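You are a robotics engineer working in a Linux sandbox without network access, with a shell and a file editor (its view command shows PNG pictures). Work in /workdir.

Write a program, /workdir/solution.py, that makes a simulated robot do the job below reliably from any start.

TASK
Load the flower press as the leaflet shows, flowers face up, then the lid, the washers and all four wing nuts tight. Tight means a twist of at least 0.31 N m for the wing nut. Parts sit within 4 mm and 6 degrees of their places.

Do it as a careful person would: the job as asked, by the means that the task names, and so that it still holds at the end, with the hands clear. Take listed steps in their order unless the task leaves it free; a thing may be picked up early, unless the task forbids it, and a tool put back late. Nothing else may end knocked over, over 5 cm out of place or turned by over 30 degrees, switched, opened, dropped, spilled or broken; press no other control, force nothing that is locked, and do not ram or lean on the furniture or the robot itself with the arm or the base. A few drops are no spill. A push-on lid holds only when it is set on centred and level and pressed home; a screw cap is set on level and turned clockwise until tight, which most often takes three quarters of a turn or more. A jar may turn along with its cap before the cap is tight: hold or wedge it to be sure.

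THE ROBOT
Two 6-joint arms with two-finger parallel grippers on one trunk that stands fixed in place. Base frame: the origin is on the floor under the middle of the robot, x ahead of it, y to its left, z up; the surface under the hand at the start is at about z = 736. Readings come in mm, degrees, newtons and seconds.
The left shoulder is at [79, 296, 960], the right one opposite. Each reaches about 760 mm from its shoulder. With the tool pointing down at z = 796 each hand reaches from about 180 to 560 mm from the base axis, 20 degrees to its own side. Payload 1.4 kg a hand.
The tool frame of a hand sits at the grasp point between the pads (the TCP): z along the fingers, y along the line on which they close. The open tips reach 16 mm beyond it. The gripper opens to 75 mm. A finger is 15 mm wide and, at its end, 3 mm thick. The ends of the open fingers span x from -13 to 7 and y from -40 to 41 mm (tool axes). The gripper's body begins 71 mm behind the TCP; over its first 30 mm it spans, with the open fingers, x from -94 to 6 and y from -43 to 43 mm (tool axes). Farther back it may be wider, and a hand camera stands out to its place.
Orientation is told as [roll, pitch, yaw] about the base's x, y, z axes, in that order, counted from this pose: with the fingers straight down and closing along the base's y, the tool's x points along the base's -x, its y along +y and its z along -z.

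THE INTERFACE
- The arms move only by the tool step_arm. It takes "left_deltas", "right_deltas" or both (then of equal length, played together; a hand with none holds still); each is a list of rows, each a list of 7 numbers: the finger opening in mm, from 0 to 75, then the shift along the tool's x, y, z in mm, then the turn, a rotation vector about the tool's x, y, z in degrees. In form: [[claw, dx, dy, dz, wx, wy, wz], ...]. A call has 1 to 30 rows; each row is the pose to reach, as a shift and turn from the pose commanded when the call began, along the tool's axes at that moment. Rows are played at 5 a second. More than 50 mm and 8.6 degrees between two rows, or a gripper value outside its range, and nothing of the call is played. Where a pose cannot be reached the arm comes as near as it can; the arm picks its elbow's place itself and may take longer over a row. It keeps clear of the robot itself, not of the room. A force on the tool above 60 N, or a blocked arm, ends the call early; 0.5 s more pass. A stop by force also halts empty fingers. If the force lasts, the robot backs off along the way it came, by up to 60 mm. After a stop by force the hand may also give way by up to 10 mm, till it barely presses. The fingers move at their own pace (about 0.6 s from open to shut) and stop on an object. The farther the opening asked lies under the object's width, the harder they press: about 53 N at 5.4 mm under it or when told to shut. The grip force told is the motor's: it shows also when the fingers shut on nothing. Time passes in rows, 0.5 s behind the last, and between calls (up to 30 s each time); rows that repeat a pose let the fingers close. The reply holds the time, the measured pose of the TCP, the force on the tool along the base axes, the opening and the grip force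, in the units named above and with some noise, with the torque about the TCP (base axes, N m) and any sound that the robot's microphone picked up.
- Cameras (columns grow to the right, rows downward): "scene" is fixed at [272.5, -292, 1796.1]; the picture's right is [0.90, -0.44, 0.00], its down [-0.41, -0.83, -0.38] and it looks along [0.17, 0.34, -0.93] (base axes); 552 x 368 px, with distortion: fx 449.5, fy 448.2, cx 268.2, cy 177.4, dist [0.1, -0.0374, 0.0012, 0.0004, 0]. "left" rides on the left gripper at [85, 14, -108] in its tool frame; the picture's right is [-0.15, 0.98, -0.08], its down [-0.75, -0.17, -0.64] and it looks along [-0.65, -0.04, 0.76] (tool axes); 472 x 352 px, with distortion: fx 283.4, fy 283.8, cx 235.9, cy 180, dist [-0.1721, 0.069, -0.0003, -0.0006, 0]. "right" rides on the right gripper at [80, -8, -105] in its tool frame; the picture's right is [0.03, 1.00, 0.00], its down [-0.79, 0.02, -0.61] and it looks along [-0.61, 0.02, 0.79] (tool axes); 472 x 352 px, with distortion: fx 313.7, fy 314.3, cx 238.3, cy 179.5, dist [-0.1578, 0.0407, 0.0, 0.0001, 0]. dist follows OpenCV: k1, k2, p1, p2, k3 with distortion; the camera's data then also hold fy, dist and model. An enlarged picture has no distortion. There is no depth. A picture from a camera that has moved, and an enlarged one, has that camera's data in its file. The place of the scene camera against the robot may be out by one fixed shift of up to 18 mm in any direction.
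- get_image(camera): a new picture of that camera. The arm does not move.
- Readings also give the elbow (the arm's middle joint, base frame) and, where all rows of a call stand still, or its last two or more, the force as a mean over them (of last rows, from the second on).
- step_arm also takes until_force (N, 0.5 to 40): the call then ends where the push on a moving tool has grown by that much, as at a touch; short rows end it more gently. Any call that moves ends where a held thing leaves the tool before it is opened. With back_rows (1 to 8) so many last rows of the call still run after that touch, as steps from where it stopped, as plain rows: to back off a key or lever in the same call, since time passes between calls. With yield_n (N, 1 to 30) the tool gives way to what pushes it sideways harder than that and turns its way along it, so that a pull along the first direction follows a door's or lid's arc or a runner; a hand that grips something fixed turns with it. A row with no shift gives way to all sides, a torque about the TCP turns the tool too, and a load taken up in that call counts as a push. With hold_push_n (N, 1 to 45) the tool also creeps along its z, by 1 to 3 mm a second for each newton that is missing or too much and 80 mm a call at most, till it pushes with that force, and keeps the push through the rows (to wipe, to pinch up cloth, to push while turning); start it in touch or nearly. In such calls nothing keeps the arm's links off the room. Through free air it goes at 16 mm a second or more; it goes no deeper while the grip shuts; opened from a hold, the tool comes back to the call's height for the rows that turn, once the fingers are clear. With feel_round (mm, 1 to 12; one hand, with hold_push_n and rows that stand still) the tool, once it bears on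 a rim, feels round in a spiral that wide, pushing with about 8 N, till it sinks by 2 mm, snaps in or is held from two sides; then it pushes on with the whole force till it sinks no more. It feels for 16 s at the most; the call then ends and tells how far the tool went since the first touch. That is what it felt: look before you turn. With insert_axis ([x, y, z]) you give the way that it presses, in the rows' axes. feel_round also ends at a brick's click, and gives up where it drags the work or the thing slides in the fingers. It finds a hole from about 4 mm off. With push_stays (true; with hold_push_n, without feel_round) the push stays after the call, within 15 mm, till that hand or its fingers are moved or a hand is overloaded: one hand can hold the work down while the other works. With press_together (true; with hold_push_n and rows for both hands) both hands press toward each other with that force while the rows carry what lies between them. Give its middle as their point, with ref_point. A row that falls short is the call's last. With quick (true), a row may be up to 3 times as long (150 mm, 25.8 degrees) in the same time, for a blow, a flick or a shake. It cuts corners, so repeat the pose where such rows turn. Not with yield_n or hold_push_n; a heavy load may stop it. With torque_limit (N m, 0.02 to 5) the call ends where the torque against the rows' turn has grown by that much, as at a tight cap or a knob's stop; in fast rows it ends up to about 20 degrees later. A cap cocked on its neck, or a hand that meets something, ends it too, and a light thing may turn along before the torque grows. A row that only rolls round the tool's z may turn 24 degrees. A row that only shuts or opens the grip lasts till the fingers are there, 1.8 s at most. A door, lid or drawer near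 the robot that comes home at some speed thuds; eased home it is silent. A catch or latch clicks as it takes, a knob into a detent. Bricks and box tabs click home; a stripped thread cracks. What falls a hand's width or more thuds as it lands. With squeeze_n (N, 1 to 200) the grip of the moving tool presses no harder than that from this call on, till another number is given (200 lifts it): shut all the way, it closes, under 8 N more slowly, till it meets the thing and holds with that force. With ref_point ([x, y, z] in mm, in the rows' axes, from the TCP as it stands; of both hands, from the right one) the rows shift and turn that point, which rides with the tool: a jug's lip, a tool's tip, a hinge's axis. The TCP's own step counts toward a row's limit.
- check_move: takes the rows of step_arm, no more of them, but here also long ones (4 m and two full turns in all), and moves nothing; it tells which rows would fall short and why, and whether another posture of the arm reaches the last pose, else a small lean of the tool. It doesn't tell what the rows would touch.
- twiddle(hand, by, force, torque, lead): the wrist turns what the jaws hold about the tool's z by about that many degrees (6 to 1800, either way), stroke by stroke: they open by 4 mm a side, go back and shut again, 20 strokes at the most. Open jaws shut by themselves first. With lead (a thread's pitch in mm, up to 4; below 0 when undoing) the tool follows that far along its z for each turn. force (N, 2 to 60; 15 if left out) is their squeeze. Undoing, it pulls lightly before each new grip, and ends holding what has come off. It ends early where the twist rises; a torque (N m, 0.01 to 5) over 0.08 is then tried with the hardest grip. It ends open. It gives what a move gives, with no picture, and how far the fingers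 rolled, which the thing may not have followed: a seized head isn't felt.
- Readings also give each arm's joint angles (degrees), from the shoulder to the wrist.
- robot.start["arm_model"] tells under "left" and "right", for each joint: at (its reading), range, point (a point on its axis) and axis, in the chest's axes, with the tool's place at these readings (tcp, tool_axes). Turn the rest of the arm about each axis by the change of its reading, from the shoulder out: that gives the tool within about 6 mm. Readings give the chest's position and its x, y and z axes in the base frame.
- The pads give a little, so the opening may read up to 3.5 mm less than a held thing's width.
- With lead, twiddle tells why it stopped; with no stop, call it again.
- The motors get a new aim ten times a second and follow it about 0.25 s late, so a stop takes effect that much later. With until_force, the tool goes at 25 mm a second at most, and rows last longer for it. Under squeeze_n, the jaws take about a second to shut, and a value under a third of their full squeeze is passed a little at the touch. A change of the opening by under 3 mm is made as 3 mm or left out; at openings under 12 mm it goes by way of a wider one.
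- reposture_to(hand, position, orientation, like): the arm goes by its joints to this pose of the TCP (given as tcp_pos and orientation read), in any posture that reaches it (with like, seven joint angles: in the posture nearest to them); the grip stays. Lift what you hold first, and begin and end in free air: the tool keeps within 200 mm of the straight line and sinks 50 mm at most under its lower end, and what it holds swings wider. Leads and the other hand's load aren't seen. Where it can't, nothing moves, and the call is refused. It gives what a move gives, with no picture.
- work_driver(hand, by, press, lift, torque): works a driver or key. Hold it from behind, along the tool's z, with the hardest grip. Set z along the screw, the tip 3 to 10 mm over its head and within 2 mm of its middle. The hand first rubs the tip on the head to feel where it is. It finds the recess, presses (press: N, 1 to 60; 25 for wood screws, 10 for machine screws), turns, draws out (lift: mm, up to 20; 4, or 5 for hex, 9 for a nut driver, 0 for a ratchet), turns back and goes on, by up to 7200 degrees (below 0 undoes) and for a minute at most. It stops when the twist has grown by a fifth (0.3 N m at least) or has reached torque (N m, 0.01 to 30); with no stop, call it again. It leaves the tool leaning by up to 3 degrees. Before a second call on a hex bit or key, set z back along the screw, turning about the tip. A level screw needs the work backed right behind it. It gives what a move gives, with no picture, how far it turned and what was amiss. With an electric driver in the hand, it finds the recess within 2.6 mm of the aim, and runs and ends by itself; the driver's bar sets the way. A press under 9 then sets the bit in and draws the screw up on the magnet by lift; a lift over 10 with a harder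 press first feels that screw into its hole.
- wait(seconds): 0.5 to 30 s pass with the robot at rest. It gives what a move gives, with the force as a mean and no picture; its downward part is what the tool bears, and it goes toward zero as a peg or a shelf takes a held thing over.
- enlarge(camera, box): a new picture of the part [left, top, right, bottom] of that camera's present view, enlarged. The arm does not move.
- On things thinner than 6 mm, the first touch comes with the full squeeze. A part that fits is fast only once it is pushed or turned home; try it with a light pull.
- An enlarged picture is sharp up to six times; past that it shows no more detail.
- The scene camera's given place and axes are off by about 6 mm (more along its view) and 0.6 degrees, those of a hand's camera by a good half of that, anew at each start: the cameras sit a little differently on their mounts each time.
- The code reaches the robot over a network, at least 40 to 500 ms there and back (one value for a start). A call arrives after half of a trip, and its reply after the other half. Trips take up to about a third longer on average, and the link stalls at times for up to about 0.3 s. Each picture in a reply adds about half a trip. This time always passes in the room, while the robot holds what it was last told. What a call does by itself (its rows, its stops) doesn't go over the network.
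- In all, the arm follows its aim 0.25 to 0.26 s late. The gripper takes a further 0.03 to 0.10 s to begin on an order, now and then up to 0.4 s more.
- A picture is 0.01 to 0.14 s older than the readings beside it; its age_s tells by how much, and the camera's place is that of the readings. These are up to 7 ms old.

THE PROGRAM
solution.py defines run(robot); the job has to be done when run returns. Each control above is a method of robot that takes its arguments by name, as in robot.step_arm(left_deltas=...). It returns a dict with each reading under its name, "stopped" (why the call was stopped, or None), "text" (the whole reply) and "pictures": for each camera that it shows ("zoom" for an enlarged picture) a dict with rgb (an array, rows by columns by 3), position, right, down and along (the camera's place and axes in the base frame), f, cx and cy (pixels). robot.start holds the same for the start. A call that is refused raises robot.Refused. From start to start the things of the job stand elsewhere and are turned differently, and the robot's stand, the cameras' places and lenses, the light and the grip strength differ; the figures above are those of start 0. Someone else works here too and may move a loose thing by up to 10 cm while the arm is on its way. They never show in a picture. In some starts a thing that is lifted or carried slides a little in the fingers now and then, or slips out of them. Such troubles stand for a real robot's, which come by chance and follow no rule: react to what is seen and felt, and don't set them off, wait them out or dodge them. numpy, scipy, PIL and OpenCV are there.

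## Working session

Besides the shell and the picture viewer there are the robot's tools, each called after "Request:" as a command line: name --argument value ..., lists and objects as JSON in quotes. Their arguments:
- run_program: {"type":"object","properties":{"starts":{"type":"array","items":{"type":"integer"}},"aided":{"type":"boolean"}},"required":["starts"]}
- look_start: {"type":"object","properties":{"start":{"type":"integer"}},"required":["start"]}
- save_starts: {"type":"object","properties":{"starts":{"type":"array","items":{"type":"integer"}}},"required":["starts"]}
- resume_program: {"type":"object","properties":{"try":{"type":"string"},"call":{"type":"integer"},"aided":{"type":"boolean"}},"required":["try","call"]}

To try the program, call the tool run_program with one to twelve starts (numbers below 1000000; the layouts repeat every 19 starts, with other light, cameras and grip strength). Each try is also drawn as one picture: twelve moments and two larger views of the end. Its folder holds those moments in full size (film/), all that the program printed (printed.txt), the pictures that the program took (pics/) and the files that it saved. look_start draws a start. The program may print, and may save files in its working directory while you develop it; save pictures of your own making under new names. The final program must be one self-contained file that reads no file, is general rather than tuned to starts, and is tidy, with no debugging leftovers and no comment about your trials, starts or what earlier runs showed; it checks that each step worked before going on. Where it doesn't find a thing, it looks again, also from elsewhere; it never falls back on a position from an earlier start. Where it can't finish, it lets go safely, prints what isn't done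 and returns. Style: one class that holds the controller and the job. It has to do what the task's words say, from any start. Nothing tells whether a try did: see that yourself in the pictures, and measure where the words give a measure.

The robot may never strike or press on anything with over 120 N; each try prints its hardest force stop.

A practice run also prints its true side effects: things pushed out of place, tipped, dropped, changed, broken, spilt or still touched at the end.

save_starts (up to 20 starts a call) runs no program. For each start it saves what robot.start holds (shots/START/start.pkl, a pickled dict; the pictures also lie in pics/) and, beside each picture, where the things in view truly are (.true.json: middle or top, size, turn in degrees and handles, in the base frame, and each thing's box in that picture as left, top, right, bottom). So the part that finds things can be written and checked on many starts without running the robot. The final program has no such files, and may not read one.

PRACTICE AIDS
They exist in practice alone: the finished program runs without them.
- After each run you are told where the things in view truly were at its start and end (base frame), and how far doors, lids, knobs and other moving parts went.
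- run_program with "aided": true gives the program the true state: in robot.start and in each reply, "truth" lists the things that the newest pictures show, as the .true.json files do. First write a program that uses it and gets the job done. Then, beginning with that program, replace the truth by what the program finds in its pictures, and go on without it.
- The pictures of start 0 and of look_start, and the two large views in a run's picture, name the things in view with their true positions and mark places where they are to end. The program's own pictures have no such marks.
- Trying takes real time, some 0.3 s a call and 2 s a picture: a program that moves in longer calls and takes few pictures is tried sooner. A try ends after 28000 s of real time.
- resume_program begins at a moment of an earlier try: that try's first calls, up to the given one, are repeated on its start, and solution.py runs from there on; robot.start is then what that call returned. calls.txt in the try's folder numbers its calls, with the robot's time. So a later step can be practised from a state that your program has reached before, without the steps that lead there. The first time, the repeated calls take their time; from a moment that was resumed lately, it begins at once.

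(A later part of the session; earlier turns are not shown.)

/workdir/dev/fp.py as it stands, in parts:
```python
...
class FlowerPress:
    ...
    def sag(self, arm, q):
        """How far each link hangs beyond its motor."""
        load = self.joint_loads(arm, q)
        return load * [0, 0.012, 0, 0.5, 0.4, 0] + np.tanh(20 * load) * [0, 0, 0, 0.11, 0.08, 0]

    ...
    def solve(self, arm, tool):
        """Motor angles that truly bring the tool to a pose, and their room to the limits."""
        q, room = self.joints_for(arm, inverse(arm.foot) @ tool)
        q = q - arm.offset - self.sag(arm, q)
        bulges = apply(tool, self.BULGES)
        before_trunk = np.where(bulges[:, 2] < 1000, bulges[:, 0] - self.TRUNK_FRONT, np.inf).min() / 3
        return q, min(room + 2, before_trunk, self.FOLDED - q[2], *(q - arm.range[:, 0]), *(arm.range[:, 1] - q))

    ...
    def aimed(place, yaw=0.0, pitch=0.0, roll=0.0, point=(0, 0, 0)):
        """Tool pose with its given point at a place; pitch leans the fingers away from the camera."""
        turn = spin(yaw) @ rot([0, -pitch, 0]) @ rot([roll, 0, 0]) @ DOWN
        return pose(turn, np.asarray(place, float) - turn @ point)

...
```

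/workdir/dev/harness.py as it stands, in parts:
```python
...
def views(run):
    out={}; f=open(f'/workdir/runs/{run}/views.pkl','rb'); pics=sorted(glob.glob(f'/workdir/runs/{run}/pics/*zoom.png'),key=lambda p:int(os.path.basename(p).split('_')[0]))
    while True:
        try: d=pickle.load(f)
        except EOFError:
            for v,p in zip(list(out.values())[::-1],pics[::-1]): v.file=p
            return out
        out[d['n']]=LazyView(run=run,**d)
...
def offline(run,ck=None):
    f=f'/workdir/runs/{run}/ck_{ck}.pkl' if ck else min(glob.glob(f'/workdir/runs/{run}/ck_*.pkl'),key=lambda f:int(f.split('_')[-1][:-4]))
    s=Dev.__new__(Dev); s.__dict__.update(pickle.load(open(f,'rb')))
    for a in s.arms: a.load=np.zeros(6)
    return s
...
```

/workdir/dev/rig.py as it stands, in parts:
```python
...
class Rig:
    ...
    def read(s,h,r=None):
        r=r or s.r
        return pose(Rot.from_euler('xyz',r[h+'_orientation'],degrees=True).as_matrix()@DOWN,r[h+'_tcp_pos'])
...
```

View /workdir/tmp/s.png

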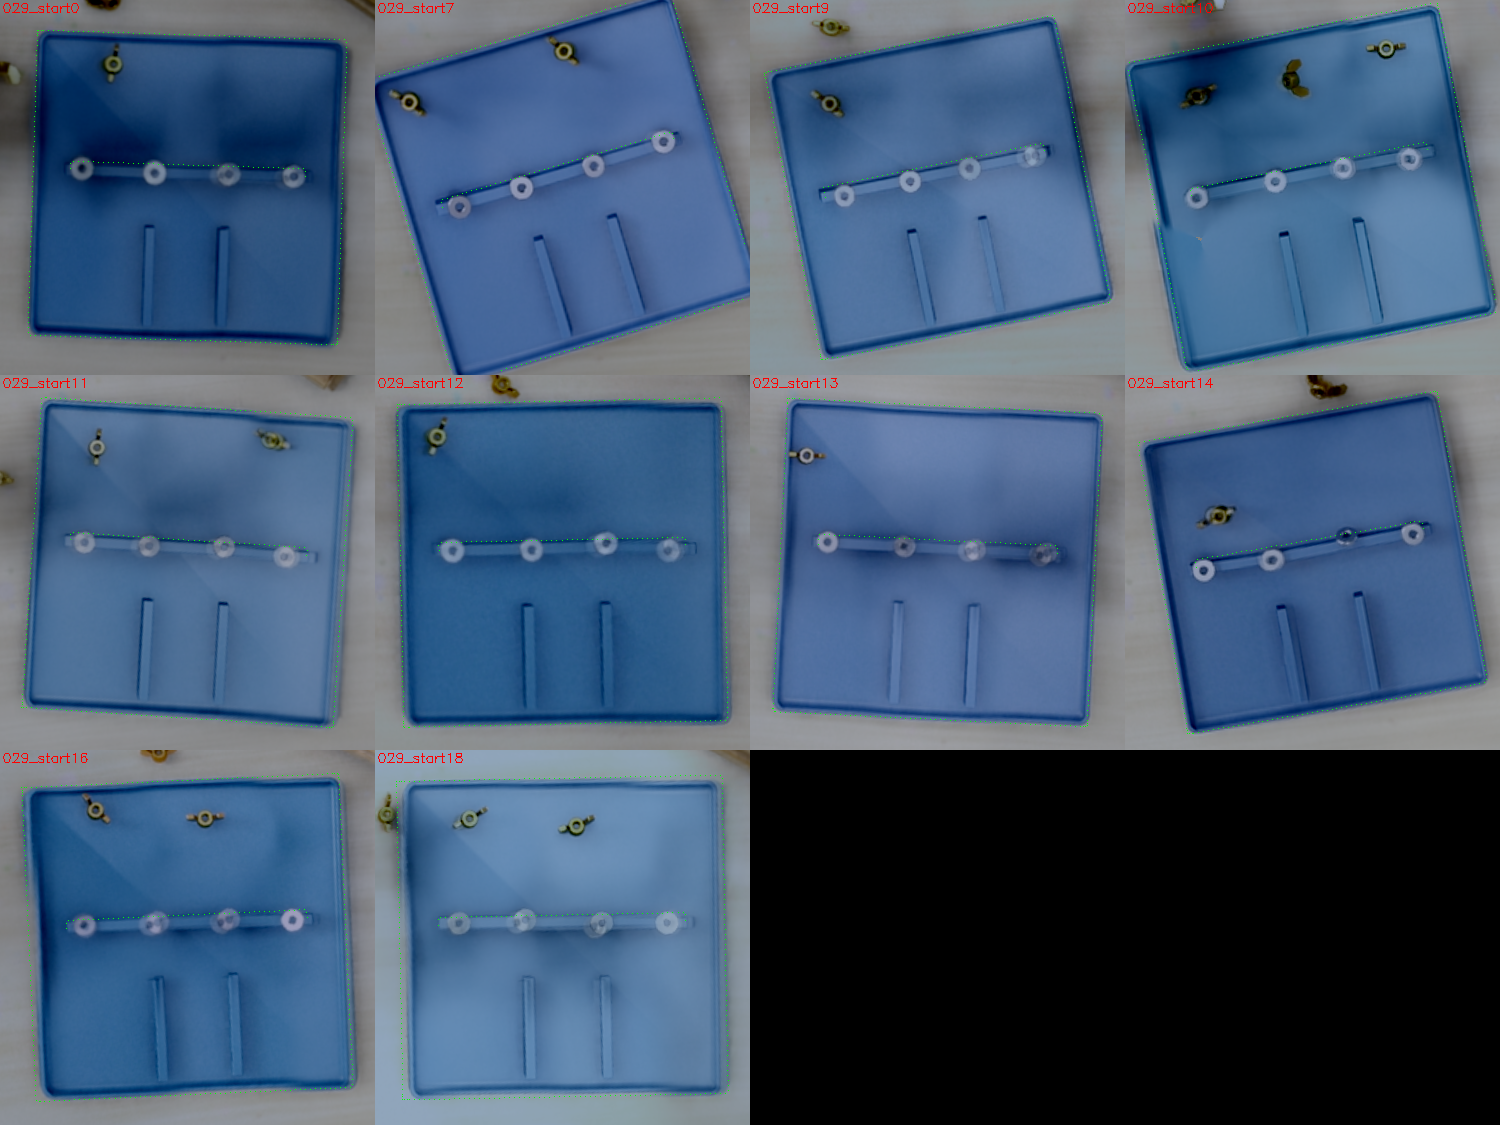

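```bash
cd /workdir && cat src/40_calibrate.py; for k in 7 9 10 11 12 13 14 15 16 17 18; do echo "== $k"; awk '/CK STEP calibrate/{exit}1' runs/029_start$k/log.txt | cut -c1-220 | head -8; done
```

```text
    # ------------------------------------------------------------------ calibration

    # x, distance from the middle, height of the tool, yaw inward, pitch, roll
    TOUR = [(230, 300, 200, 0, -12, 0), (290, 230, 190, 25, -12, 0), (320, 170, 170, 55, -12, 8),
            (280, 120, 150, 90, -5, -10), (310, 70, 150, 115, -15, 10), (290, 10, 130, 135, 0, -8),
            (320, 110, 100, 85, -15, -12), (260, 30, 110, 55, 5, 15), (220, 130, 90, 15, -20, -10),
            (280, 100, 140, -20, -15, 12), (290, 170, 100, -55, 0, -12), (260, 220, 150, -80, -20, 10),
            (330, 260, 120, -100, -10, -12), (260, 330, 90, -50, -25, 0), (250, 310, 110, 0, -5, 15),
            (320, 350, 100, 50, -15, -15), (430, 330, 130, 85, -5, 12), (380, 220, 170, 100, 0, 0)]
    FINGER_MARK = np.array([6.6, 1.4, 12.2])
    MAP_CORNER = np.array([110.0, -520.0])
    MAP_SHAPE = (520, 1160)

    def calibrate(self):
        """Finds the arms' true geometry, the cameras' mounts and the table's height.

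        Both hands photograph the table from many postures; its grain has to agree in all pictures.
        """
        views, marks = [], []
        for arm in self.arms:
            self.anchor(arm)
            self.park(arm)
        for arm in self.arms:
            for number, (x, y, height, yaw, pitch, roll) in enumerate(self.TOUR):
                place = [x, y * arm.side, self.table + height]
                self.swing(arm, self.aimed(place, -yaw * arm.side, pitch, roll * arm.side), claw=75)
                views.append(self.look(arm))
                if number in (6, 8, 11):
                    for side in (-1, 1):
                        mark = (self.FINGER_MARK + [0, self.opening(arm) / 2, 0]) * [1, side, 1]
                        view = self.look(arm, apply(self.hand(arm), self.around(mark, 16)))
                        marks.append((view, mark))
            self.park(arm)
        self.fit_arms(views, marks)
        self.learn_table_tone(views + [self.look()])

    def learn_table_tone(self, views):
        """Notes the colour in which each camera shows the bare table."""
        spots = np.array(list(product(range(180, 340, 8), range(-380, 500, 8), [self.table])))
        for name in self.lenses:
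            tones = np.vstack([self.sample(self.tone(view), self.project(view, spots[self.in_sight(view, spots)]))
                               for view in views if view.name == name])
            tones = tones[(tones[:, 2] > 4.5) & (tones[:, 2] < 5.4)]
            if len(tones):
                self.table_tone[name] = np.median(tones, axis=0)

    def find_fingertip(self, view, mark):
        """Direction in the camera's axes to the end of a dark finger before a light ground."""
        grey = blur(view.rgb.astype(np.float32).mean(2), 1.0)
        level = cv2.threshold(grey.astype(np.uint8), 0, 1, cv2.THRESH_OTSU)[0]
        along = unit(np.diff(self.project(view, apply(view.tool, [mark, mark + [1, 0, 0.5]])), axis=0))[0]
        scale = view.f / 150
        for _ in range(2):
            labels = ndimage.label(grey < level)[0]
            if not labels[-1].any():
                return None
            finger = np.argwhere(labels == np.bincount(labels[-1])[1:].argmax() + 1)[:, ::-1]
            end = finger[finger @ along > (finger @ along).max() - scale].mean(0)
            patch = cv2.getRectSubPix(grey, (int(10 * scale),) * 2, tuple(end))
            dark, light = np.percentile(patch, [8, 70])
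            level = (dark + light) / 2
        if light < dark + 25 or norm(end - self.project(view, apply(view.tool, mark))) > 14 * scale:
            return None
        return (end - view.centre) / view.f

    def grain(self, view, coarse):
        """The table's grain and paint specks as seen from above, and where the table shows."""
        plane = pose(None, [*self.MAP_CORNER, self.table])
        flat = self.rectify(view, plane, self.MAP_SHAPE, 1.0).astype(np.float32)
        rows, columns = np.ogrid[:flat.shape[0], :flat.shape[1]]
        under = view.frame[:2, 3] - self.MAP_CORNER
        tone = np.log(flat + 10)
        light, warmth = tone.mean(2), blur(tone[..., 0] - tone[..., 2], 1.5)
        bare = (np.hypot(rows - under[0], columns - under[1]) < 360) & (flat[..., 2] < 250) & (light > 4.2)
        likely = bare & (light > 4.8) & (warmth > -0.05)
        if likely.sum() < 500:
            return np.zeros_like(flat, np.float16), np.zeros_like(bare)
        bare &= np.abs(warmth - np.median(warmth[likely])) < 0.22
        bare &= (np.abs(blur(light, 1) - blur(light, 3)) < 0.06) & (light > np.median(light[likely]) - 0.7)
        bare = cv2.erode(bare.astype(np.float32), np.ones((9, 9)))

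        def band(image, fine, broad):
            sharp, soft = (blur(image * bare, sigma) / (blur(bare, sigma) + 1e-4) for sigma in (fine, broad))
            return (sharp - soft) * bare

        layers = [np.clip(band(light, *((1.2, 3.5) if coarse else (0.7, 2.5))), -0.03, 0.03),
                  2.0 * band(tone[..., 0] - tone[..., 1], 1.2 + coarse, 5 + 3 * coarse),
                  1.5 * band(tone[..., 2] - tone[..., 1], 1.2 + coarse, 5 + 3 * coarse)]
        return np.dstack(layers).astype(np.float16), bare > 0

    def match_grain(self, views, reach):
        """Pairs of rays from two pictures to the same spot of the table, with their weights."""
        half = 26 if reach > 15 else 20
        grains = [self.grain(view, reach > 15) for view in views]
        wide = half + reach
        pairs = []
        for row, column in product(*(range(wide, size - wide, 28) for size in self.MAP_SHAPE)):
            def cut(image, size):
                return image[row - size:row + size, column - size:column + size].astype(np.float32)

            spot = np.r_[self.MAP_CORNER + [row, column], self.table]
            seen = [k for k, (_, bare) in enumerate(grains) if cut(bare, half).mean() > 0.75]
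            nearest = min(seen, key=lambda k: norm(views[k].frame[:3, 3] - spot), default=None)
            for place, second in enumerate(seen):
                for first in {nearest, seen[place // 2], seen[place - 1]} - {second}:
                    found = self.best_shift(cut(grains[second][0], wide), cut(grains[first][0], half))
                    if found:
                        ends = [(first, spot), (second, spot + np.r_[found[0], 0])]
                        pairs.append((first, second, *(apply(inverse(views[k].frame), end) for k, end in ends),
                                      found[1]))
        return [np.array(column) for column in zip(*pairs)]

    @staticmethod
    def best_shift(image, patch):
        """Where a patch lies from an image's middle, and how sharply, as a weight matrix."""
        score = cv2.matchTemplate(image, patch, cv2.TM_CCORR_NORMED)
        peak = np.array(np.unravel_index(score.argmax(), score.shape))
        if score.max() < 0.5 or peak.min() == 0 or peak.max() == len(score) - 1:
            return None
        top = score[peak[0] - 1:peak[0] + 2, peak[1] - 1:peak[1] + 2].astype(float)
        skew = (top[0, 0] + top[2, 2] - top[0, 2] - top[2, 0]) / 4
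        bend = -np.array([[top[:, 1] @ [1, -2, 1], skew], [skew, top[1] @ [1, -2, 1]]])
        sharpness, axes = np.linalg.eigh(bend)
        if sharpness[0] < 1e-3:
            return None
        rest = np.linalg.solve(bend, [top[2, 1] - top[0, 1], top[1, 2] - top[1, 0]]) / 2
        weight = np.sqrt(np.minimum(sharpness ** 1.5 * 60 / (1.02 - top[1, 1]), 60))
        return np.clip(rest, -1.5, 1.5) + peak - len(score) // 2, (axes * weight).T

    def fit_arms(self, views, marks):
        """Bundle adjustment of both arms' errors, with the grain matched ever more closely."""
        tips = [(view.name, mark, self.find_fingertip(view, mark)) for view, mark in marks]
        tips = [tip for tip in tips if tip[2] is not None]
        per_arm = [1.2, 0.8, 0.8, 2, 2, 2.5] + [1.5] * 3 + [0.5, 1] + [5, 5, 7] + [0.6] * 3
        spread = np.r_[per_arm, per_arm, 10, np.tile([0.07, 0.04, 0.04, 0.06, 0.05, 0.05], len(views))]
        errors = np.zeros(len(spread))
        guess = self.table
        for reach in (0, 28, 20, 8, 3):
            pairs = self.match_grain(views, reach) if reach else []
            for step in range(10):
                slope = self.place_views(views, errors, guess)
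                normal, pull = np.diag(spread ** -2), errors / spread ** 2
                for rows, miss in self.tip_misses(tips, len(errors), max(3.0, 60 / 2 ** step)):
                    normal, pull = normal + rows.T @ rows, pull + rows.T @ miss
                if pairs:
                    rows, miss = self.grain_misses(views, pairs, max(1.5, 2 * reach / 1.7 ** step))
                    normal, pull = normal + slope.T @ (rows.T @ rows @ slope), pull + slope.T @ (rows.T @ miss)
                errors -= np.linalg.solve(normal, pull)
            self.place_views(views, errors, guess)
            if pairs: print(reach, len(pairs[0]), np.percentile(np.abs(miss), [50, 90]), self.table)  # DEV
        print(errors[:17], errors[17:34], len(tips), np.sqrt(np.diag(np.linalg.inv(normal)))[17:35], sep='\n')  # DEV

    def place_views(self, views, errors, guess):
        """Applies the arms' errors; returns how they move each camera and the table."""
        self.table = guess + errors[34]
        slope = np.zeros((6 * len(views) + 1, len(errors)))
        slope[-1, 34] = 1
        for arm, first in zip(self.arms, (0, 17)):
            own = errors[first:first + 17]
            base = arm.shoulder - 60 * UP
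            arm.offset = own[:6].copy()
            arm.foot = pose(rot([*own[9:11], 0]), base + own[6:9]) @ pose(None, -base)
            arm.mount = arm.told_mount @ pose(rot(own[14:]), own[11:14])
            for k, view in enumerate(views):
                if view.name == arm.name:
                    rows, loose = slope[6 * k:6 * k + 6], slice(35 + 6 * k, 41 + 6 * k)
                    tool, axes, points = self.chain(arm, view.angles + arm.offset + errors[loose])
                    view.tool = arm.foot @ tool
                    view.frame = view.tool @ arm.mount
                    rows[:, loose] = self.jacobian(axes, points, view.frame[:3, 3])
                    rows[:, first:first + 17] = np.c_[
                        rows[:, loose], np.eye(6, 3), self.jacobian(np.eye(2, 3), base, view.frame[:3, 3]),
                        np.kron(np.eye(2), view.frame[:3, :3])]
        return slope

    def tip_misses(self, tips, count, limit):
        """How far each fingertip is seen from where the camera's mount puts it, with slopes."""
        for name, mark, seen in tips:
            first = 11 if name == "left" else 28
            point = apply(inverse(getattr(self, name).mount), mark)
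            miss = (point[:2] - seen * point[2]) / 0.25
            rows = np.zeros((2, count))
            rows[:, first:first + 6] = np.c_[np.eye(2), -seen] @ np.c_[
                -np.eye(3), -np.radians(np.cross(np.eye(3), point)).T] / 0.25
            weight = (1 + miss @ miss / limit ** 2) ** -0.5
            yield rows * weight, miss * weight

    def grain_misses(self, views, pairs, limit):
        """How far apart the paired rays meet the table, with slopes by camera pose and table height."""
        frames = np.array([view.frame for view in views])
        heights = frames[:, 2, 3] - self.table
        sums = heights[pairs[0]] + heights[pairs[1]]
        misses, slopes = 0, []
        for index, ray, sign in ((pairs[0], pairs[2], 1), (pairs[1], pairs[3], -1)):
            ray = np.einsum("nij,nj->ni", frames[index, :3, :3], ray)
            ray *= -heights[index, None] / ray[:, 2:]
            slide = np.concatenate([np.broadcast_to(np.eye(2), (len(ray), 2, 2)),
                                    -ray[:, :2, None] / ray[:, 2:, None]], 2)
            swing = np.radians(np.stack([np.cross(axis, ray) for axis in np.eye(3)], 2))
            slopes.append(sign * pairs[4] @ np.concatenate([slide, slide @ swing], 2))
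            misses = misses + sign * np.einsum("nij,nj->ni", pairs[4], frames[index, :2, 3] + ray[:, :2])
        slopes = np.concatenate(slopes, 2)
        slopes[..., [2, 8]] -= (misses / sums[:, None])[..., None]
        slopes = np.concatenate([slopes, -slopes[..., 2:3] - slopes[..., 8:9]], 2)
        weight = (1 + (misses ** 2).sum(1, keepdims=True) / limit ** 2) ** -0.5
        columns = np.c_[6 * pairs[0][:, None] + np.arange(6), 6 * pairs[1][:, None] + np.arange(6),
                        np.full(len(misses), 6 * len(views))]
        rows = sparse.csr_matrix(((slopes * weight[..., None]).ravel(), np.repeat(columns, 2, 0).ravel(),
                                  13 * np.arange(2 * len(misses) + 1)))
        return rows, (misses * weight).ravel()
== 7
28 3581 [0.29 0.88] 735.0589986702697
20 4193 [0.21 0.61] 734.8862143397339
8 4337 [0.23 0.6 ] 735.1262079115191
3 4282 [0.21 0.54] 735.2224592688902
[-0.23  0.46 -0.19 -1.56 -3.52 -0.23  0.17 -0.14  1.44  0.04 -0.48  1.33 -0.02 -4.86 -0.09  0.05 -0.16]
[-0.48 -0.02  0.3  -0.08  1.4  -1.34 -0.17  0.14 -1.28  0.11 -0.54 -0.73 -1.59 -2.31  0.01  0.4  -0.59]
10
[0.17 0.06 0.09 0.08 0.03 0.17 1.38 1.07 1.09 0.03 0.04 0.34 0.12 0.22 0.02 0.11 0.13 1.1 ]
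== 9
28 2390 [0.31 0.85] 744.6098341566662
20 2589 [0.25 0.74] 744.5123757178717
8 2148 [0.25 0.63] 744.5258906265149
3 2099 [0.24 0.6 ] 744.4328059172273
[ 0.09  0.62 -0.43 -0.89 -1.72  0.75 -0.12  0.86  0.31  0.22 -0.56  2.9   5.36 -3.68 -0.21  0.35 -0.06]
[-0.41  1.11  0.1  -0.27  0.06 -2.64  0.12 -0.86 -0.37  0.06 -1.4  -0.34  3.16  2.96 -0.36  0.24 -0.47]
9
[0.19 0.08 0.11 0.1  0.04 0.16 1.45 1.09 1.12 0.04 0.05 0.31 0.14 0.26 0.03 0.11 0.12 1.13]
== 10
28 1847 [0.34 0.95] 744.3533996425798
20 2395 [0.22 0.64] 744.5617728927172
8 2476 [0.23 0.58] 744.5630436381299
3 2526 [0.21 0.55] 744.4719676194914
[-0.33  0.65 -0.12  3.82  1.71 -2.59  0.19 -3.51 -0.5  -0.24 -0.67  0.2   3.16  6.45  0.39 -0.13  0.01]
[ 1.55  0.8   0.38  1.42  2.38 -1.64 -0.19  3.51  0.44  0.29 -1.33  1.97 -1.71 -7.29 -0.05  0.23 -0.17]
6
[0.19 0.07 0.1  0.09 0.03 0.2  1.44 1.08 1.12 0.04 0.04 0.45 0.14 0.23 0.03 0.14 0.14 1.12]
== 11
28 4103 [0.27 0.78] 746.9085702197344
20 4125 [0.21 0.65] 747.0082560066525
8 3498 [0.22 0.57] 747.0687506692711
3 3719 [0.21 0.54] 747.1182058455796
[ 0.89  0.88 -0.09 -1.2  -0.14 -0.16 -0.25  1.2   1.01 -0.03 -1.07  3.43  1.01 -2.49  0.01  0.13 -0.2 ]
[-0.65  0.61  0.13  0.93  0.3   1.76  0.25 -1.2  -1.12  0.23 -0.93  0.15 -1.18 -0.81  0.    0.54 -0.25]
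8
[0.18 0.06 0.09 0.09 0.03 0.2  1.42 1.07 1.1  0.03 0.04 0.44 0.11 0.24 0.02 0.13 0.15 1.1 ]
== 12
28 3697 [0.3  0.82] 738.4093848565575
20 4041 [0.22 0.6 ] 738.2967373973031
8 4057 [0.24 0.63] 738.530610726329
3 4011 [0.24 0.61] 738.6307544309145
[ 1.    1.01  0.35 -1.48  1.47  2.66 -0.18  0.31  0.73 -0.07 -1.31  1.07  3.42 -4.67 -0.17  0.17 -0.16]
[-0.32  1.05  0.54 -0.15  0.83  3.17  0.18 -0.31 -0.65  0.12 -1.44 -2.28  3.08 -2.9   0.16  0.42 -0.5 ]
9
[0.19 0.07 0.1  0.09 0.03 0.16 1.44 1.07 1.09 0.04 0.04 0.33 0.1  0.23 0.02 0.09 0.14 1.1 ]
== 13
28 3127 [0.27 0.74] 739.4835416537094
20 3269 [0.21 0.56] 739.3405081731864
8 2740 [0.23 0.58] 739.3816538356203
3 2656 [0.22 0.53] 739.1808851982704
[-0.99  1.07  0.5   0.12 -2.8  -1.59  0.19  2.04  1.03  0.12 -1.26 -0.05 -0.95  0.73  0.19 -0.11 -0.33]
[ 0.22  0.74 -0.12  0.1  -0.44  0.6  -0.19 -2.04 -0.97  0.03 -0.94 -2.03 -0.35  4.05  0.2   0.46  0.16]
7
[0.19 0.07 0.1  0.1  0.04 0.23 1.45 1.08 1.11 0.04 0.04 0.47 0.17 0.28 0.03 0.14 0.19 1.12]
== 14
28 3407 [0.29 0.88] 741.5766518131545
20 3745 [0.21 0.63] 741.283230471373
8 2862 [0.23 0.57] 741.3228752266741
3 2968 [0.23 0.54] 741.2817962957953
[  0.07   1.13  -0.15   1.54   1.83   3.5    0.38   0.01  -0.41  -0.01  -1.27  -2.56   2.6  -12.01   0.02  -0.01  -0.2 ]
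[ 0.26  0.35  0.29  0.1  -0.82 -3.42 -0.38 -0.01  0.42  0.01 -0.74  0.56  2.28  0.99  0.22  0.03 -0.21]
9
[0.18 0.07 0.09 0.09 0.03 0.13 1.41 1.08 1.11 0.04 0.04 0.27 0.1  0.22 0.02 0.09 0.1  1.12]
== 15
28 3494 [0.38 1.03] 735.4423140968887
20 4097 [0.23 0.66] 734.8244574392189
8 4986 [0.24 0.63] 735.0159938032479
3 4778 [0.23 0.62] 734.9237342750167
[-1.92  0.66  0.26  1.72 -2.6  -1.28  0.33  2.39 -1.48  0.13 -0.93 -2.1  -0.48  0.38  0.4  -0.17 -0.39]
[ 0.29  0.36  0.53 -1.44 -2.82  0.83 -0.33 -2.39  1.64 -0.19 -0.7  -2.1  -0.75  4.37 -0.28  0.49 -0.38]
8
[0.18 0.06 0.09 0.08 0.03 0.2  1.39 1.07 1.09 0.03 0.04 0.41 0.1  0.24 0.03 0.12 0.16 1.09]
== 16
28 3901 [0.31 0.91] 749.997617076278
20 3810 [0.21 0.65] 750.1108132730931
8 4017 [0.23 0.59] 750.1671081511412
3 4049 [0.22 0.57] 750.2373950611873
[-1.47  0.16  0.53  2.3   0.54 -1.55  0.54  0.13 -0.99 -0.14 -0.61  1.38  2.64 -3.67  0.23  0.27 -0.12]
[ 1.54  0.95  0.03 -1.95 -0.62 -1.52 -0.54 -0.13  0.8   0.13 -1.22 -1.24  2.14 -4.96 -0.28  0.3  -0.16]
11
[0.18 0.07 0.09 0.09 0.03 0.13 1.41 1.07 1.09 0.04 0.04 0.26 0.11 0.21 0.02 0.09 0.1  1.09]
== 17
28 3120 [0.31 0.86] 749.1915507364357
20 3183 [0.22 0.62] 749.3324736080936
8 3492 [0.22 0.59] 749.5492329577056
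3 3519 [0.23 0.58] 749.5628507823708
[ 0.66  0.68 -0.06 -0.5  -1.31  0.53 -0.42  3.09 -0.1   0.16 -0.96  1.76 -2.61 -3.51  0.11 -0.05  0.06]
[-0.78  0.19  0.96  1.19 -0.08  4.33  0.42 -3.09 -0.07  0.06 -0.83  2.74  2.18  3.54 -0.04  0.41 -0.44]
6
[0.18 0.07 0.1  0.1  0.04 0.2  1.42 1.07 1.1  0.04 0.04 0.41 0.13 0.25 0.03 0.12 0.17 1.1 ]
== 18
28 1993 [0.31 0.83] 749.617598282826
20 2084 [0.23 0.64] 749.574720863534
8 1894 [0.25 0.65] 748.9607784299495
3 1861 [0.23 0.57] 749.0006898728625
[-0.99  0.64 -0.11  2.83 -0.51 -0.42  0.32  2.48 -0.83  0.13 -0.89  2.12 -1.09 -0.77 -0.19  0.21 -0.47]
[ 0.98  0.37  0.12 -0.49 -0.6   2.86 -0.32 -2.48  0.67 -0.08 -0.78 -1.12 -2.66 -6.03 -0.13  0.06 -0.12]
8
[0.2  0.15 0.16 0.15 0.06 0.17 1.45 1.09 1.13 0.08 0.09 0.31 0.15 0.29 0.04 0.1  0.12 1.14]
```

```bash
cd /workdir && awk '/CK STEP arrange/,/CK spacer/' runs/029_start14/log.txt | cut -c1-150 | head -70; python3 tmp/ev.py 'CK STEP arrange' 'CK lid' 30 029_start14
```

```text
CK STEP arrange 315 t=529 real=716
grasp card [306.58 190.55 756.42] ('left', [(0, 0, -0.4), 180, -13, 5, 0], 68, '6.8')
   spot card 0.73 0.95 [305.01 194.88 756.91] 93 0
   settled [ 0.67  0.42 -0.04 -0.67 -0.58 -0.41] [ 26.59  20.39 133.3   23.    83.71 -62.91]
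   settled [ 0.1   0.1  -0.2  -0.67 -0.58 -0.4 ] [ 26.59  20.39 133.3   23.    83.71 -62.91]
  seized 48.4 [0.22 0.21 0.35 0.7  0.66 0.24]
   held 0.96 1 [-0.17 -0.02  0.56  0.3   0.05  0.01] 48.4
   held 0.93 1 [-0.12  0.01  0.16 -0.04 -0.37 -0.02] 48.4
   bring 74.7 False [ 0.1   0.09 -2.82 -0.5  -0.17  0.22] 349
   held 0.93 1 [ 0.01  0.01 -0.01 -0.01 -0.01 -0.03] 48.4
   off [ 0.26 -1.35 -2.6  -0.52 -0.17  0.21]
   bring 74.7 False [-0.81  1.31 -1.5  -0.16 -0.3  -0.17] 363
   held 0.93 1 [-0.02 -0.    0.04 -0.04 -0.02 -0.03] 48.4
   off [-1.34  1.03 -1.75 -0.2  -0.32 -0.22]
   bring 74.7 False [-2.29  2.76 -3.53  0.03 -0.3   0.07] 377
   held 0.94 1 [-0.06  0.01  0.1  -0.04 -0.07 -0.05] 48.4
   off [-2.42  3.3  -3.63 -0.05 -0.28 -0.07]
   bring 74.7 False [-0.    0.   -0.82 -0.53 -0.52 -0.26] 392
   held 0.93 1 [ 0.08  0.01 -0.13  0.08  0.09  0.05] 48.4
   off [ 0.03  0.43 -1.11 -0.42 -0.52 -0.18]
   bring 71.2 True [ 0.04  0.04 -0.63 -0.44 -0.41 -0.18] 400
   bring 63.7 False [-1.32  1.4  -7.04 -0.11 -0.08 -0.17] 402
   held 0.93 1 [ 0.08 -0.02  0.18  0.22  0.95 -0.05] 48.4
  gate -1.5 -9.0 [ 0.07  1.3  51.25  0.09 -0.92  0.06] [-0.6   1.1  -0.2   0.02 -0.03  0.02] 405
   bring 76.7 False [-0.63  1.89 -3.25  0.1  -0.35 -0.04] 407
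   bring 74.7 True [-0.26  0.22 -0.09 -0.28 -0.15  0.03] 414
   held 0.93 1 [-0.02  0.    0.01  0.02  0.09 -0.02] 48.4
   off [-0.36  0.3  -0.12 -0.2  -0.19 -0.15]
   bring 71.2 True [-0.19  0.4  -0.76 -0.33 -0.42 -0.02] 421
   bring 63.7 True [-0.42  0.55  0.09 -0.28 -0.4  -0.11] 423
   held 0.92 1 [-0.13 -0.02 -0.31  0.81 -0.11 -0.32] 48.4
  gate -8.2 -9.0 [ 0.37  1.14 45.36  0.35  0.05  0.18] [-3.3   3.3  -0.5   0.02 -0.06 -0.06] 426
   bring 47.4 False [-1.18  1.23 -1.61 -0.27  0.08 -0.06] 438
   held 0.92 1 [-0.    0.01 -0.01  0.02  0.06 -0.07] 48.4
   off [-1.02  0.62 -1.51 -0.21  0.06 -0.08]
   bring 47.4 True [-0.09  0.1  -0.38 -0.46 -0.31 -0.06] 448
   held 0.92 1 [-0.   -0.02 -0.04 -0.1   0.06 -0.08] 48.4
   off [-0.3  -0.53  0.3  -0.48 -0.42 -0.09]
   bring 43.9 True [ 0.05  0.08 -0.48 -0.16 -0.36 -0.17] 457
   bring 36.4 False [-0.85  0.88 -1.82 -0.1  -0.3  -0.17] 459
   held 0.92 1 [ 0.11  0.03 -0.15  0.04 -0.03  0.03] 48.4
  gate -5.8 -9.0 [ 0.77  1.09 20.42 -0.26 -0.09  0.03] [-3.1   3.8  -0.4   0.   -0.06 -0.02] 462
   bring 23.4 False [-0.69  1.12 -2.55 -0.27 -0.33 -0.03] 465
   support 0.93
  sits True [ 0.8  -0.7  -0.07  0.21 -0.67  0.01]
CK spacer 471 t=717 real=1057
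== 029_start14 11
 card 307,191,756 l(0,0,-0.4),180,-13,5,0 c6.8 s.73/.95.. GRIP48.4 g-1.5 g-8.2 g-5.8 sup0.93 SITST CK spacer 471
 card 387,199,757 l(0,0,-4.5),0,-13,5,0 c1.1 s.65/.96.. GRIP48.8 g-3.7 g-7.5 g-7.1 sup0.97 SITST CK daisy 625
 card 376,349,756 l(0,0,-4.5),0,-13,5,0 c1.1 s.77/.91.. GRIP48.8 g-7.5 g-8.7 sup0.87 SITST CK spacer 700
 card 473,209,757 l(0,0,-4.5),180,-13,5,0 c1.1 s.72/.97.. GRIP48.8 g0.0 g-9.2 g-7.0 sup0.98 SITST CK fern 823
 card 542,363,756 l(0,0,-4.5),0,-13,5,0 c1.1 s.71/.92... GRIP48.8 g-8.5 g-2.1 g-5.8 sup0.85 SITST CK spacer 965
 card 457,358,757 l(0,0,-4.5),0,-13,5,0 c1.1 s.72/.92.. GRIP48.6 g-8.7 g-0.1 sup0.97 SITST CK pansy 1055
 card 548,212,757 l(0,0,-0.4),180,-13,5,0 c6.4 s.70/.96.. GRIP48.4 g-5.8 g3.1 sup0.88 SITST CK spacer 1169
 tray 422,281,747 l(np.float64(-153.87978348536325),-70,5),-90,0,0,0 c3.6.. GRIP3.8
 tray 495,235,747 l(np.float64(-153.87978348536325),-70,5),-90,0,0,0 c3.0.. GRIP3.8
 tray 499,231,747 l(np.float64(-153.87978348536325),-70,5),-90,0,0,0 c3.0.. GRIP3.8 CK STEP load_cards
 lid 633,-290,771 r(0,0,17),315,0,32,0 c9.6 s.47/.80.. GRIP24.0 B.52 B.59 B.46 [1277 step_arm] ["right hand out of reach, approached as far as the arm can: row 20 (row 2 [1281 step_arm] ["right hand out of reach, approached as far
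```

```bash
cd /workdir && sed -n '340,344p' runs/029_start14/calls.txt | cut -c1-300; cat > tmp/a4.py <<'E'
import sys; sys.path.insert(0,'/workdir/dev')
from harness import *
for k in (7,9,10,11,12,13,14,15,16,17,18):
    run=f'029_start{k}'; s=offline(run); V=views(run)
    for arm in s.arms:
        arm.offset=np.zeros(6); arm.foot=np.eye(4)
        vs=[V[n] for n in sorted(V) if n<92 and V[n].name==arm.name and V[n].f<400]
        tg=[s.solve(arm,s.aimed([x,y*arm.side,742+h],-yaw*arm.side,p,r*arm.side))[0] for x,y,h,yaw,p,r in s.TOUR]
        tg=np.array([q+s.sag(arm,q) for q in tg]); an=np.array([v.angles for v in vs])
        d=np.diff(tg,axis=0); res=((tg-an)[1:]*np.sign(d))
        up=np.array([np.median(res[d[:,j]>2,j]) for j in range(6)]); dn=np.array([np.median(res[d[:,j]<-2,j]) for j in range(6)])
        sd=np.array([np.std(res[abs(d[:,j])>2,j]) for j in range(6)])
        print(k,arm.name[0],'short by',(up+dn)/2,'bias',(up-dn)/2,'sd',sd)
E
python3 tmp/a4.py
```

```text
340 567.0 s step_arm
341 568.3 s step_arm
342 569.5 s step_arm
343 570.7 s step_arm
344 572.5 s step_arm
7 l short by [-0.01  0.09  0.42  0.33  0.17  0.27] bias [-0.04 -0.04  0.03 -0.   -0.03  0.  ] sd [0.08 0.19 0.15 0.14 0.13 0.16]
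7 r short by [-0.03  0.11  0.34  0.08  0.35  0.17] bias [-0.02  0.01  0.11 -0.02 -0.01 -0.06] sd [0.13 0.16 0.15 0.14 0.16 0.15]
9 l short by [0.1  0.03 0.17 0.19 0.22 0.15] bias [-0.   -0.03 -0.03  0.05  0.01  0.06] sd [0.12 0.1  0.19 0.19 0.16 0.16]
9 r short by [0.07 0.07 0.21 0.19 0.29 0.18] bias [-0.03 -0.01  0.06 -0.07  0.04  0.02] sd [0.08 0.13 0.19 0.2  0.09 0.16]
10 l short by [0.04 0.13 0.17 0.2  0.28 0.18] bias [ 0.04 -0.05  0.18 -0.04 -0.01  0.03] sd [0.11 0.1  0.2  0.14 0.17 0.08]
10 r short by [0.01 0.07 0.2  0.22 0.29 0.22] bias [ 0.01  0.03  0.1  -0.04  0.03  0.02] sd [0.08 0.12 0.19 0.16 0.18 0.14]
11 l short by [-0.03  0.09  0.29  0.41  0.11  0.21] bias [-0.02  0.05  0.07  0.04  0.01 -0.08] sd [0.13 0.17 0.3  0.35 0.16 0.18]
11 r short by [0.03 0.   0.29 0.1  0.29 0.39] bias [-0.    0.    0.01  0.03  0.04 -0.02] sd [0.22 0.23 0.19 0.25 0.18 0.26]
12 l short by [-0.09  0.    0.3   0.19  0.11  0.12] bias [ 0.03  0.    0.08 -0.04  0.01 -0.01] sd [0.12 0.24 0.24 0.19 0.14 0.14]
12 r short by [0.06 0.01 0.27 0.19 0.11 0.17] bias [-0.05 -0.04  0.02 -0.02 -0.07 -0.01] sd [0.12 0.19 0.23 0.22 0.17 0.15]
13 l short by [0.   0.1  0.36 0.15 0.31 0.25] bias [ 0.01  0.07  0.09  0.03  0.06 -0.04] sd [0.14 0.16 0.23 0.29 0.16 0.14]
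13 r short by [0.01 0.03 0.01 0.18 0.24 0.11] bias [-0.03  0.01  0.1  -0.12 -0.01  0.01] sd [0.18 0.16 0.28 0.2  0.16 0.16]
14 l short by [-0.03  0.06  0.1   0.12  0.19  0.17] bias [-0.08  0.05 -0.11  0.04  0.02 -0.  ] sd [0.21 0.27 0.28 0.17 0.15 0.24]
14 r short by [-0.11  0.04  0.22  0.07  0.19  0.19] bias [-0.03  0.02 -0.04  0.1  -0.01 -0.07] sd [0.2  0.23 0.36 0.37 0.15 0.19]
15 l short by [0.   0.03 0.19 0.2  0.26 0.26] bias [-0.02 -0.08  0.1  -0.03 -0.06 -0.06] sd [0.12 0.15 0.17 0.22 0.17 0.14]
15 r short by [-0.01 -0.08  0.25  0.1   0.09  0.36] bias [-0.    0.   -0.05  0.06 -0.02 -0.02] sd [0.13 0.21 0.19 0.21 0.13 0.19]
16 l short by [-0.02  0.1   0.23  0.25  0.08  0.14] bias [ 0.02  0.01  0.11 -0.03  0.04  0.06] sd [0.14 0.29 0.44 0.27 0.15 0.17]
16 r short by [0.09 0.11 0.25 0.13 0.3  0.28] bias [-0.02 -0.04  0.12 -0.14 -0.01 -0.07] sd [0.18 0.18 0.28 0.24 0.14 0.21]
17 l short by [-0.   -0.08  0.3   0.18  0.19  0.37] bias [-0.13 -0.    0.12 -0.12  0.01 -0.05] sd [0.18 0.2  0.24 0.24 0.15 0.21]
17 r short by [ 0.1  -0.2   0.19  0.39  0.17  0.14] bias [-0.05  0.16  0.12  0.   -0.    0.05] sd [0.15 0.26 0.39 0.24 0.15 0.17]
18 l short by [0.01 0.03 0.28 0.3  0.1  0.27] bias [ 0.03  0.01  0.08  0.01 -0.01  0.02] sd [0.16 0.16 0.21 0.17 0.17 0.14]
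18 r short by [-0.01  0.03  0.08  0.19  0.12  0.29] bias [-0.02 -0.11  0.06  0.01  0.06  0.02] sd [0.1  0.21 0.3  0.22 0.16 0.21]
```

```bash
cd /workdir && cat > tmp/a5.py <<'E'
import sys,re; sys.path.insert(0,'/workdir/dev')
from harness import *
for k in (0,7,9,10,11,12,13,14,15,16,17,18):
    run=f'029_start{k}'; txt=open(f'runs/{run}/log.txt').read()
    cks=[int(n) for n in re.findall(r'CK (?:spacer|daisy|fern|pansy) (\d+)',txt)]
    K=np.array([offline(run,n).left.kick for n in cks])
    b=re.findall(r'bring ([\d.]+) (\w+) \[(.*?)\]',txt.split('CK STEP load_cards')[0]); ok=np.mean([x[1]=='True' for x in b])
    e=np.array([[float(y) for y in x[2].split()] for x in b if x[1]=='False'])
    print(k,'ok %.2f'%ok,np.median(K,0).T.round(1).tolist(),np.median(e,0)[:3])
    cks=[int(n) for n in re.findall(r'CK (?:lid|washer|nut) (\d+)',txt)]
    if cks: print('    right',np.median([offline(run,n).right.kick for n in cks],0).T.round(1).tolist())
E
python3 tmp/a5.py; awk '/CK STEP load_cards/,/CK lid/' runs/029_start14/log.txt | cut -c1-330 | head -60
```

```text
0 ok 0.91 [[2.6, 2.2, 1.8, 2.6, 2.2, 1.8], [2.5, 1.7, 3.2, 1.8, 2.2, 2.3]] [-0.53  0.7  -1.36]
    right [[2.0, 2.0, 1.8, 2.2, 2.5, 2.6], [2.0, 1.9, 2.9, 2.3, 2.1, 2.2]]
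CK STEP load_cards 1254 t=1646 real=2575
grasp lid [ 633.13 -290.34  771.35] ('right', [(0, 0, 17), 315, 0, 32, 0], 50, '9.6')
   spot lid 0.47 0.80 [ 635.91 -292.15  772.14] 16 2
   settled [-0.42 -0.37 -0.22 -0.42 -0.25 -0.15] [  3.91  62.06  56.24  34.01 107.6   33.09]
   settled [ 0.51 -0.15  0.11  0.81 -0.24  0.24] [  3.89  62.06  56.38  34.   109.1   33.28]
  seized 24.0 [ 1.35 -0.26  1.44 -0.79 -0.01 -0.35]
   held 0.93 1 [ 0.41  0.26 -1.05 -0.46  1.41  0.29] 24.0
   spot base 0.14 0.52 [361.29 -15.26 777.65] -146 0
   spot base 0.14 0.59 [344.81 -34.79 777.79] -141 0
   spot base 0.14 0.46 [374.32 -45.57 777.66] -54 0
  [1277 step_arm] ["right hand out of reach, approached as far as the arm can: row 20 (row 20: the arm would meet the robot's body; short by 9.0 mm and 0.0 degrees)"]
  [1281 step_arm] ["right hand out of reach, approached as far as the arm can: row 2 (row 2: the arm would meet the robot's body; short by 13.0 mm and 1.0 degrees)"]
   spot base 0.35 0.87 [351.   -35.6  777.95] -137 0
   held 0.91 1 [-0.06  0.1  -0.01 -0.09  0.02 -0.03] 24.0
   bring 74.7 False [-1.74 -0.13 -1.35  0.03  1.18 -0.14] 1303
   held 0.92 1 [-0.03  0.08  0.03  0.03  0.02  0.04] 24.0
   off [-2.52  1.13 -1.37  0.03  1.16 -0.13]
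   bring 74.7 False [ 0.7  -0.6  -1.68  0.28  1.54 -0.54] 1317
   held 0.92 1 [ 0.12  0.01 -0.11  0.02  0.28 -0.02] 24.0
   off [ 1.61 -0.57 -1.66  0.3   1.26 -0.59]
   bring 74.7 False [-1.67  0.37 -1.3   0.14  1.44 -0.04] 1331
   held 0.92 1 [-0.01 -0.01  0.04  0.01 -0.01  0.01] 24.0
   off [-1.95 -0.66 -1.29  0.14  1.46  0.04]
   bring 74.7 False [ 0.77 -1.59  0.44 -0.17  1.16 -0.4 ] 1345
   held 0.92 1 [ 0.01  0.02 -0.02 -0.01  0.02  0.01] 24.0
   off [ 0.52 -0.38  0.44 -0.19  1.14 -0.4 ]
   bring 74.7 False [ 0.5  -1.84  0.86 -0.33  1.22 -0.45] 1359
   held 0.92 1 [ 0.02 -0.   -0.03 -0.    0.06 -0.01] 24.0
   off [ 1.15 -1.42  0.88 -0.32  1.16 -0.45]
   bring 71.2 False [-0.57 -1.98 -2.27 -0.4   1.48 -0.32] 1368
   bring 63.7 False [ -3.43  -5.01 -10.38  -1.     2.1   -0.49] 1370
   stirred [-2.63 -3.13 -8.27 -0.46  2.38 -0.53]
   held 0.92 1 [ 1.   -0.2  -0.75  0.43  2.54 -0.22] 24.0
  gate -0.4 -9.0 [-5.93 -1.68 25.83 -0.16 -0.09  0.65] [-1.4  -1.5  -1.    0.03 -0.04 -0.04] 1374
   bring 76.7 False [ 0.74 -3.94 -2.18 -0.22  1.48 -0.53] 1376
   bring 74.7 False [-0.2  -2.93 -2.69 -0.7   1.24 -0.36] 1388
   held 0.92 1 [ 0.11 -0.05 -0.2   0.03  0.38 -0.  ] 24.0
   off [-1.36 -2.87 -2.84 -0.69  0.86 -0.02]
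   bring 74.7 False [ 0.16 -0.45  0.2   0.39  1.52 -0.33] 1402
   held 0.92 1 [ 0.    0.    0.02 -0.01  0.02 -0.  ] 24.0
   off [ 1.99  0.56  0.43  0.38  1.5  -0.56]
   bring 74.7 False [ 0.37  1.55 -0.34  0.38  1.46 -0.19] 1416
   held 0.92 1 [ 0.03 -0.01 -0.04  0.02  0.02 -0.  ] 24.0
   off [ 0.22  1.21 -0.4   0.39  1.44 -0.14]
   bring 74.7 False [ 0.28 -1.13 -0.19 -0.12  1.19 -0.61] 1430
   held 0.92 1 [-0.   -0.    0.01  0.01  0.01 -0.02] 24.0
   off [-0.48 -0.21 -0.18 -0.1   1.18 -0.46]
   bring 74.7 False [-0.98 -3.   -0.51 -0.83  1.4  -0.2 ] 1444
   held 0.92 1 [ 0.01 -0.01  0.01  0.    0.    0.01] 24.0
   off [-1.65 -4.33 -0.66 -0.84  1.4  -0.08]
   bring 71.2 False [-0.83 -1.28 -0.49 -0.02  1.87 -0.31] 1454
   bring 63.7 False [-1.05 -0.21  1.7   0.38  1.6  -0.  ] 1456
   held 0.90 1 [ 0.02 -0.   -0.04 -0.    0.06  0.02] 24.0
  gate -10.6 -9.0 [ 0.39 -0.47 15.66  1.33  0.87  0.19] [ 2.7   4.4  -2.    0.    0.14  0.  ] 1459
   bring 46.4 False [ 1.34 -1.02 -0.54 -0.36  0.98 -0.41] 1462
   support 0.91
  sits True [-0.45 -0.09  0.34 -0.02  0.06  0.31]
CK lid 1468 t=1932 real=2920
numpy/_core/fromnumeric.py:3860: RuntimeWarning: Mean of empty slice.
  return _methods._mean(a, axis=axis, dtype=dtype,
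numpy/_core/_methods.py:144: RuntimeWarning: invalid value encountered in scalar divide
  ret = ret.dtype.type(ret / rcount)
Traceback (most recent call last):
  File "/workdir/tmp/a5.py", line 9, in <module>
    print(k,'ok %.2f'%ok,np.median(K,0).T.round(1).tolist(),np.median(e,0)[:3])
                                                            ~~~~~~~~~~~~~~^^^^
IndexError: invalid index to scalar variable.
```

```bash
cd /workdir && sed -i 's/np.median(e,0)\[:3\])/np.median(e,0)[:3] if len(e) else 0)/' tmp/a5.py && python3 tmp/a5.py; ls tmp | head -80
```

```text
0 ok 0.91 [[2.6, 2.2, 1.8, 2.6, 2.2, 1.8], [2.5, 1.7, 3.2, 1.8, 2.2, 2.3]] [-0.53  0.7  -1.36]
    right [[2.0, 2.0, 1.8, 2.2, 2.5, 2.6], [2.0, 1.9, 2.9, 2.3, 2.1, 2.2]]
7 ok 1.00 [[2.2, 1.8, 2.0, 1.9, 2.0, 1.5], [3.1, 1.8, 2.1, 2.6, 2.1, 2.0]] 0
    right [[2.1, 1.9, 2.6, 2.1, 2.4, 1.7], [2.0, 2.0, 2.7, 2.7, 2.9, 2.0]]
9 ok 1.00 [[2.0, 2.1, 2.2, 1.9, 2.6, 1.6], [2.7, 1.7, 2.6, 2.4, 2.4, 1.8]] 0
    right [[2.0, 2.0, 1.7, 2.9, 2.3, 2.0], [2.0, 1.9, 3.1, 1.8, 2.5, 2.2]]
10 ok 0.94 [[2.0, 2.0, 2.3, 3.2, 2.5, 2.2], [2.5, 2.0, 2.5, 1.5, 2.3, 1.8]] [-0.47  0.73 -2.08]
    right [[2.0, 2.0, 1.8, 2.0, 2.5, 1.9], [2.0, 1.9, 1.8, 2.4, 2.6, 1.9]]
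11 ok 0.92 [[2.5, 2.1, 3.6, 2.6, 2.0, 2.5], [2.0, 1.7, 2.8, 2.2, 2.0, 1.5]] [-0.68  1.1  -2.13]
    right [[2.0, 1.8, 2.5, 1.5, 2.4, 2.3], [2.6, 2.0, 2.4, 1.7, 2.2, 2.1]]
12 ok 1.00 [[2.5, 1.8, 2.1, 1.9, 2.0, 1.6], [2.4, 1.8, 2.6, 2.0, 2.0, 1.8]] 0
    right [[2.2, 2.1, 1.0, 2.9, 2.3, 1.8], [2.6, 1.6, 3.2, 1.7, 2.1, 1.8]]
13 ok 0.91 [[2.0, 2.1, 1.9, 3.0, 2.2, 1.9], [1.9, 1.5, 3.2, 1.0, 2.6, 1.8]] [-0.2   0.12 -0.38]
    right [[2.0, 1.9, 1.8, 3.4, 2.5, 1.9], [3.6, 2.3, 3.1, 1.9, 2.7, 2.0]]
14 ok 0.60 [[3.6, 2.2, 2.0, 3.6, 1.0, 2.4], [1.7, 1.4, 3.6, 1.0, 3.6, 1.1]] [-0.71  1.06 -1.83]
    right [[3.6, 1.0, 3.6, 1.0, 3.6, 1.5], [2.2, 3.4, 1.7, 3.6, 1.0, 3.3]]
15 ok 0.95 [[2.0, 2.0, 2.2, 2.3, 2.5, 2.1], [2.0, 2.0, 2.7, 1.8, 2.5, 2.3]] [ 0.27 -0.62  1.9 ]
16 ok 0.88 [[3.2, 2.1, 2.0, 2.5, 1.8, 1.7], [2.2, 1.6, 2.4, 2.0, 1.9, 1.7]] [-0.24  0.33 -0.71]
    right [[2.0, 2.0, 2.2, 2.6, 2.6, 2.2], [2.0, 2.0, 3.2, 1.9, 2.1, 2.5]]
17 ok 0.96 [[2.0, 1.9, 2.0, 2.8, 2.2, 2.4], [2.0, 1.6, 2.7, 1.6, 2.2, 1.8]] [-0.58  0.39 -1.82]
18 ok 0.98 [[2.1, 2.0, 2.0, 2.3, 1.9, 2.0], [2.3, 2.0, 2.9, 2.2, 2.0, 2.3]] [-0.13 -0.04  0.04]
    right [[2.3, 1.8, 2.8, 2.2, 2.0, 2.3], [2.6, 2.1, 2.1, 2.4, 2.1, 1.9]]
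a.py
a1.py
a2.py
a3.py
a4.py
a5.py
b.py
c.py
cal.py
d.py
data.py
e.py
e1.py
e2.py
e3.py
e4.py
ev.py
faces0.pkl
faces1.pkl
fit1.py
fit2.py
fit3.py
m0.png
m18.png
m9.png
mont.py
mont2.py
o.txt
o1
plot.py
pv.py
reach.py
rec.pkl
s.png
sfm.py
sfm_005_start0.pkl
sfm_005_start18.pkl
sfm_005_start4.pkl
shape.py
shape2.py
shape3.py
sheet.py
t.py
t1.py
t2.py
t3.py
t4.py
t5.py
t6.py
tr.py
tw.py
w1.py
w2.py
w3.py
w4.py
```

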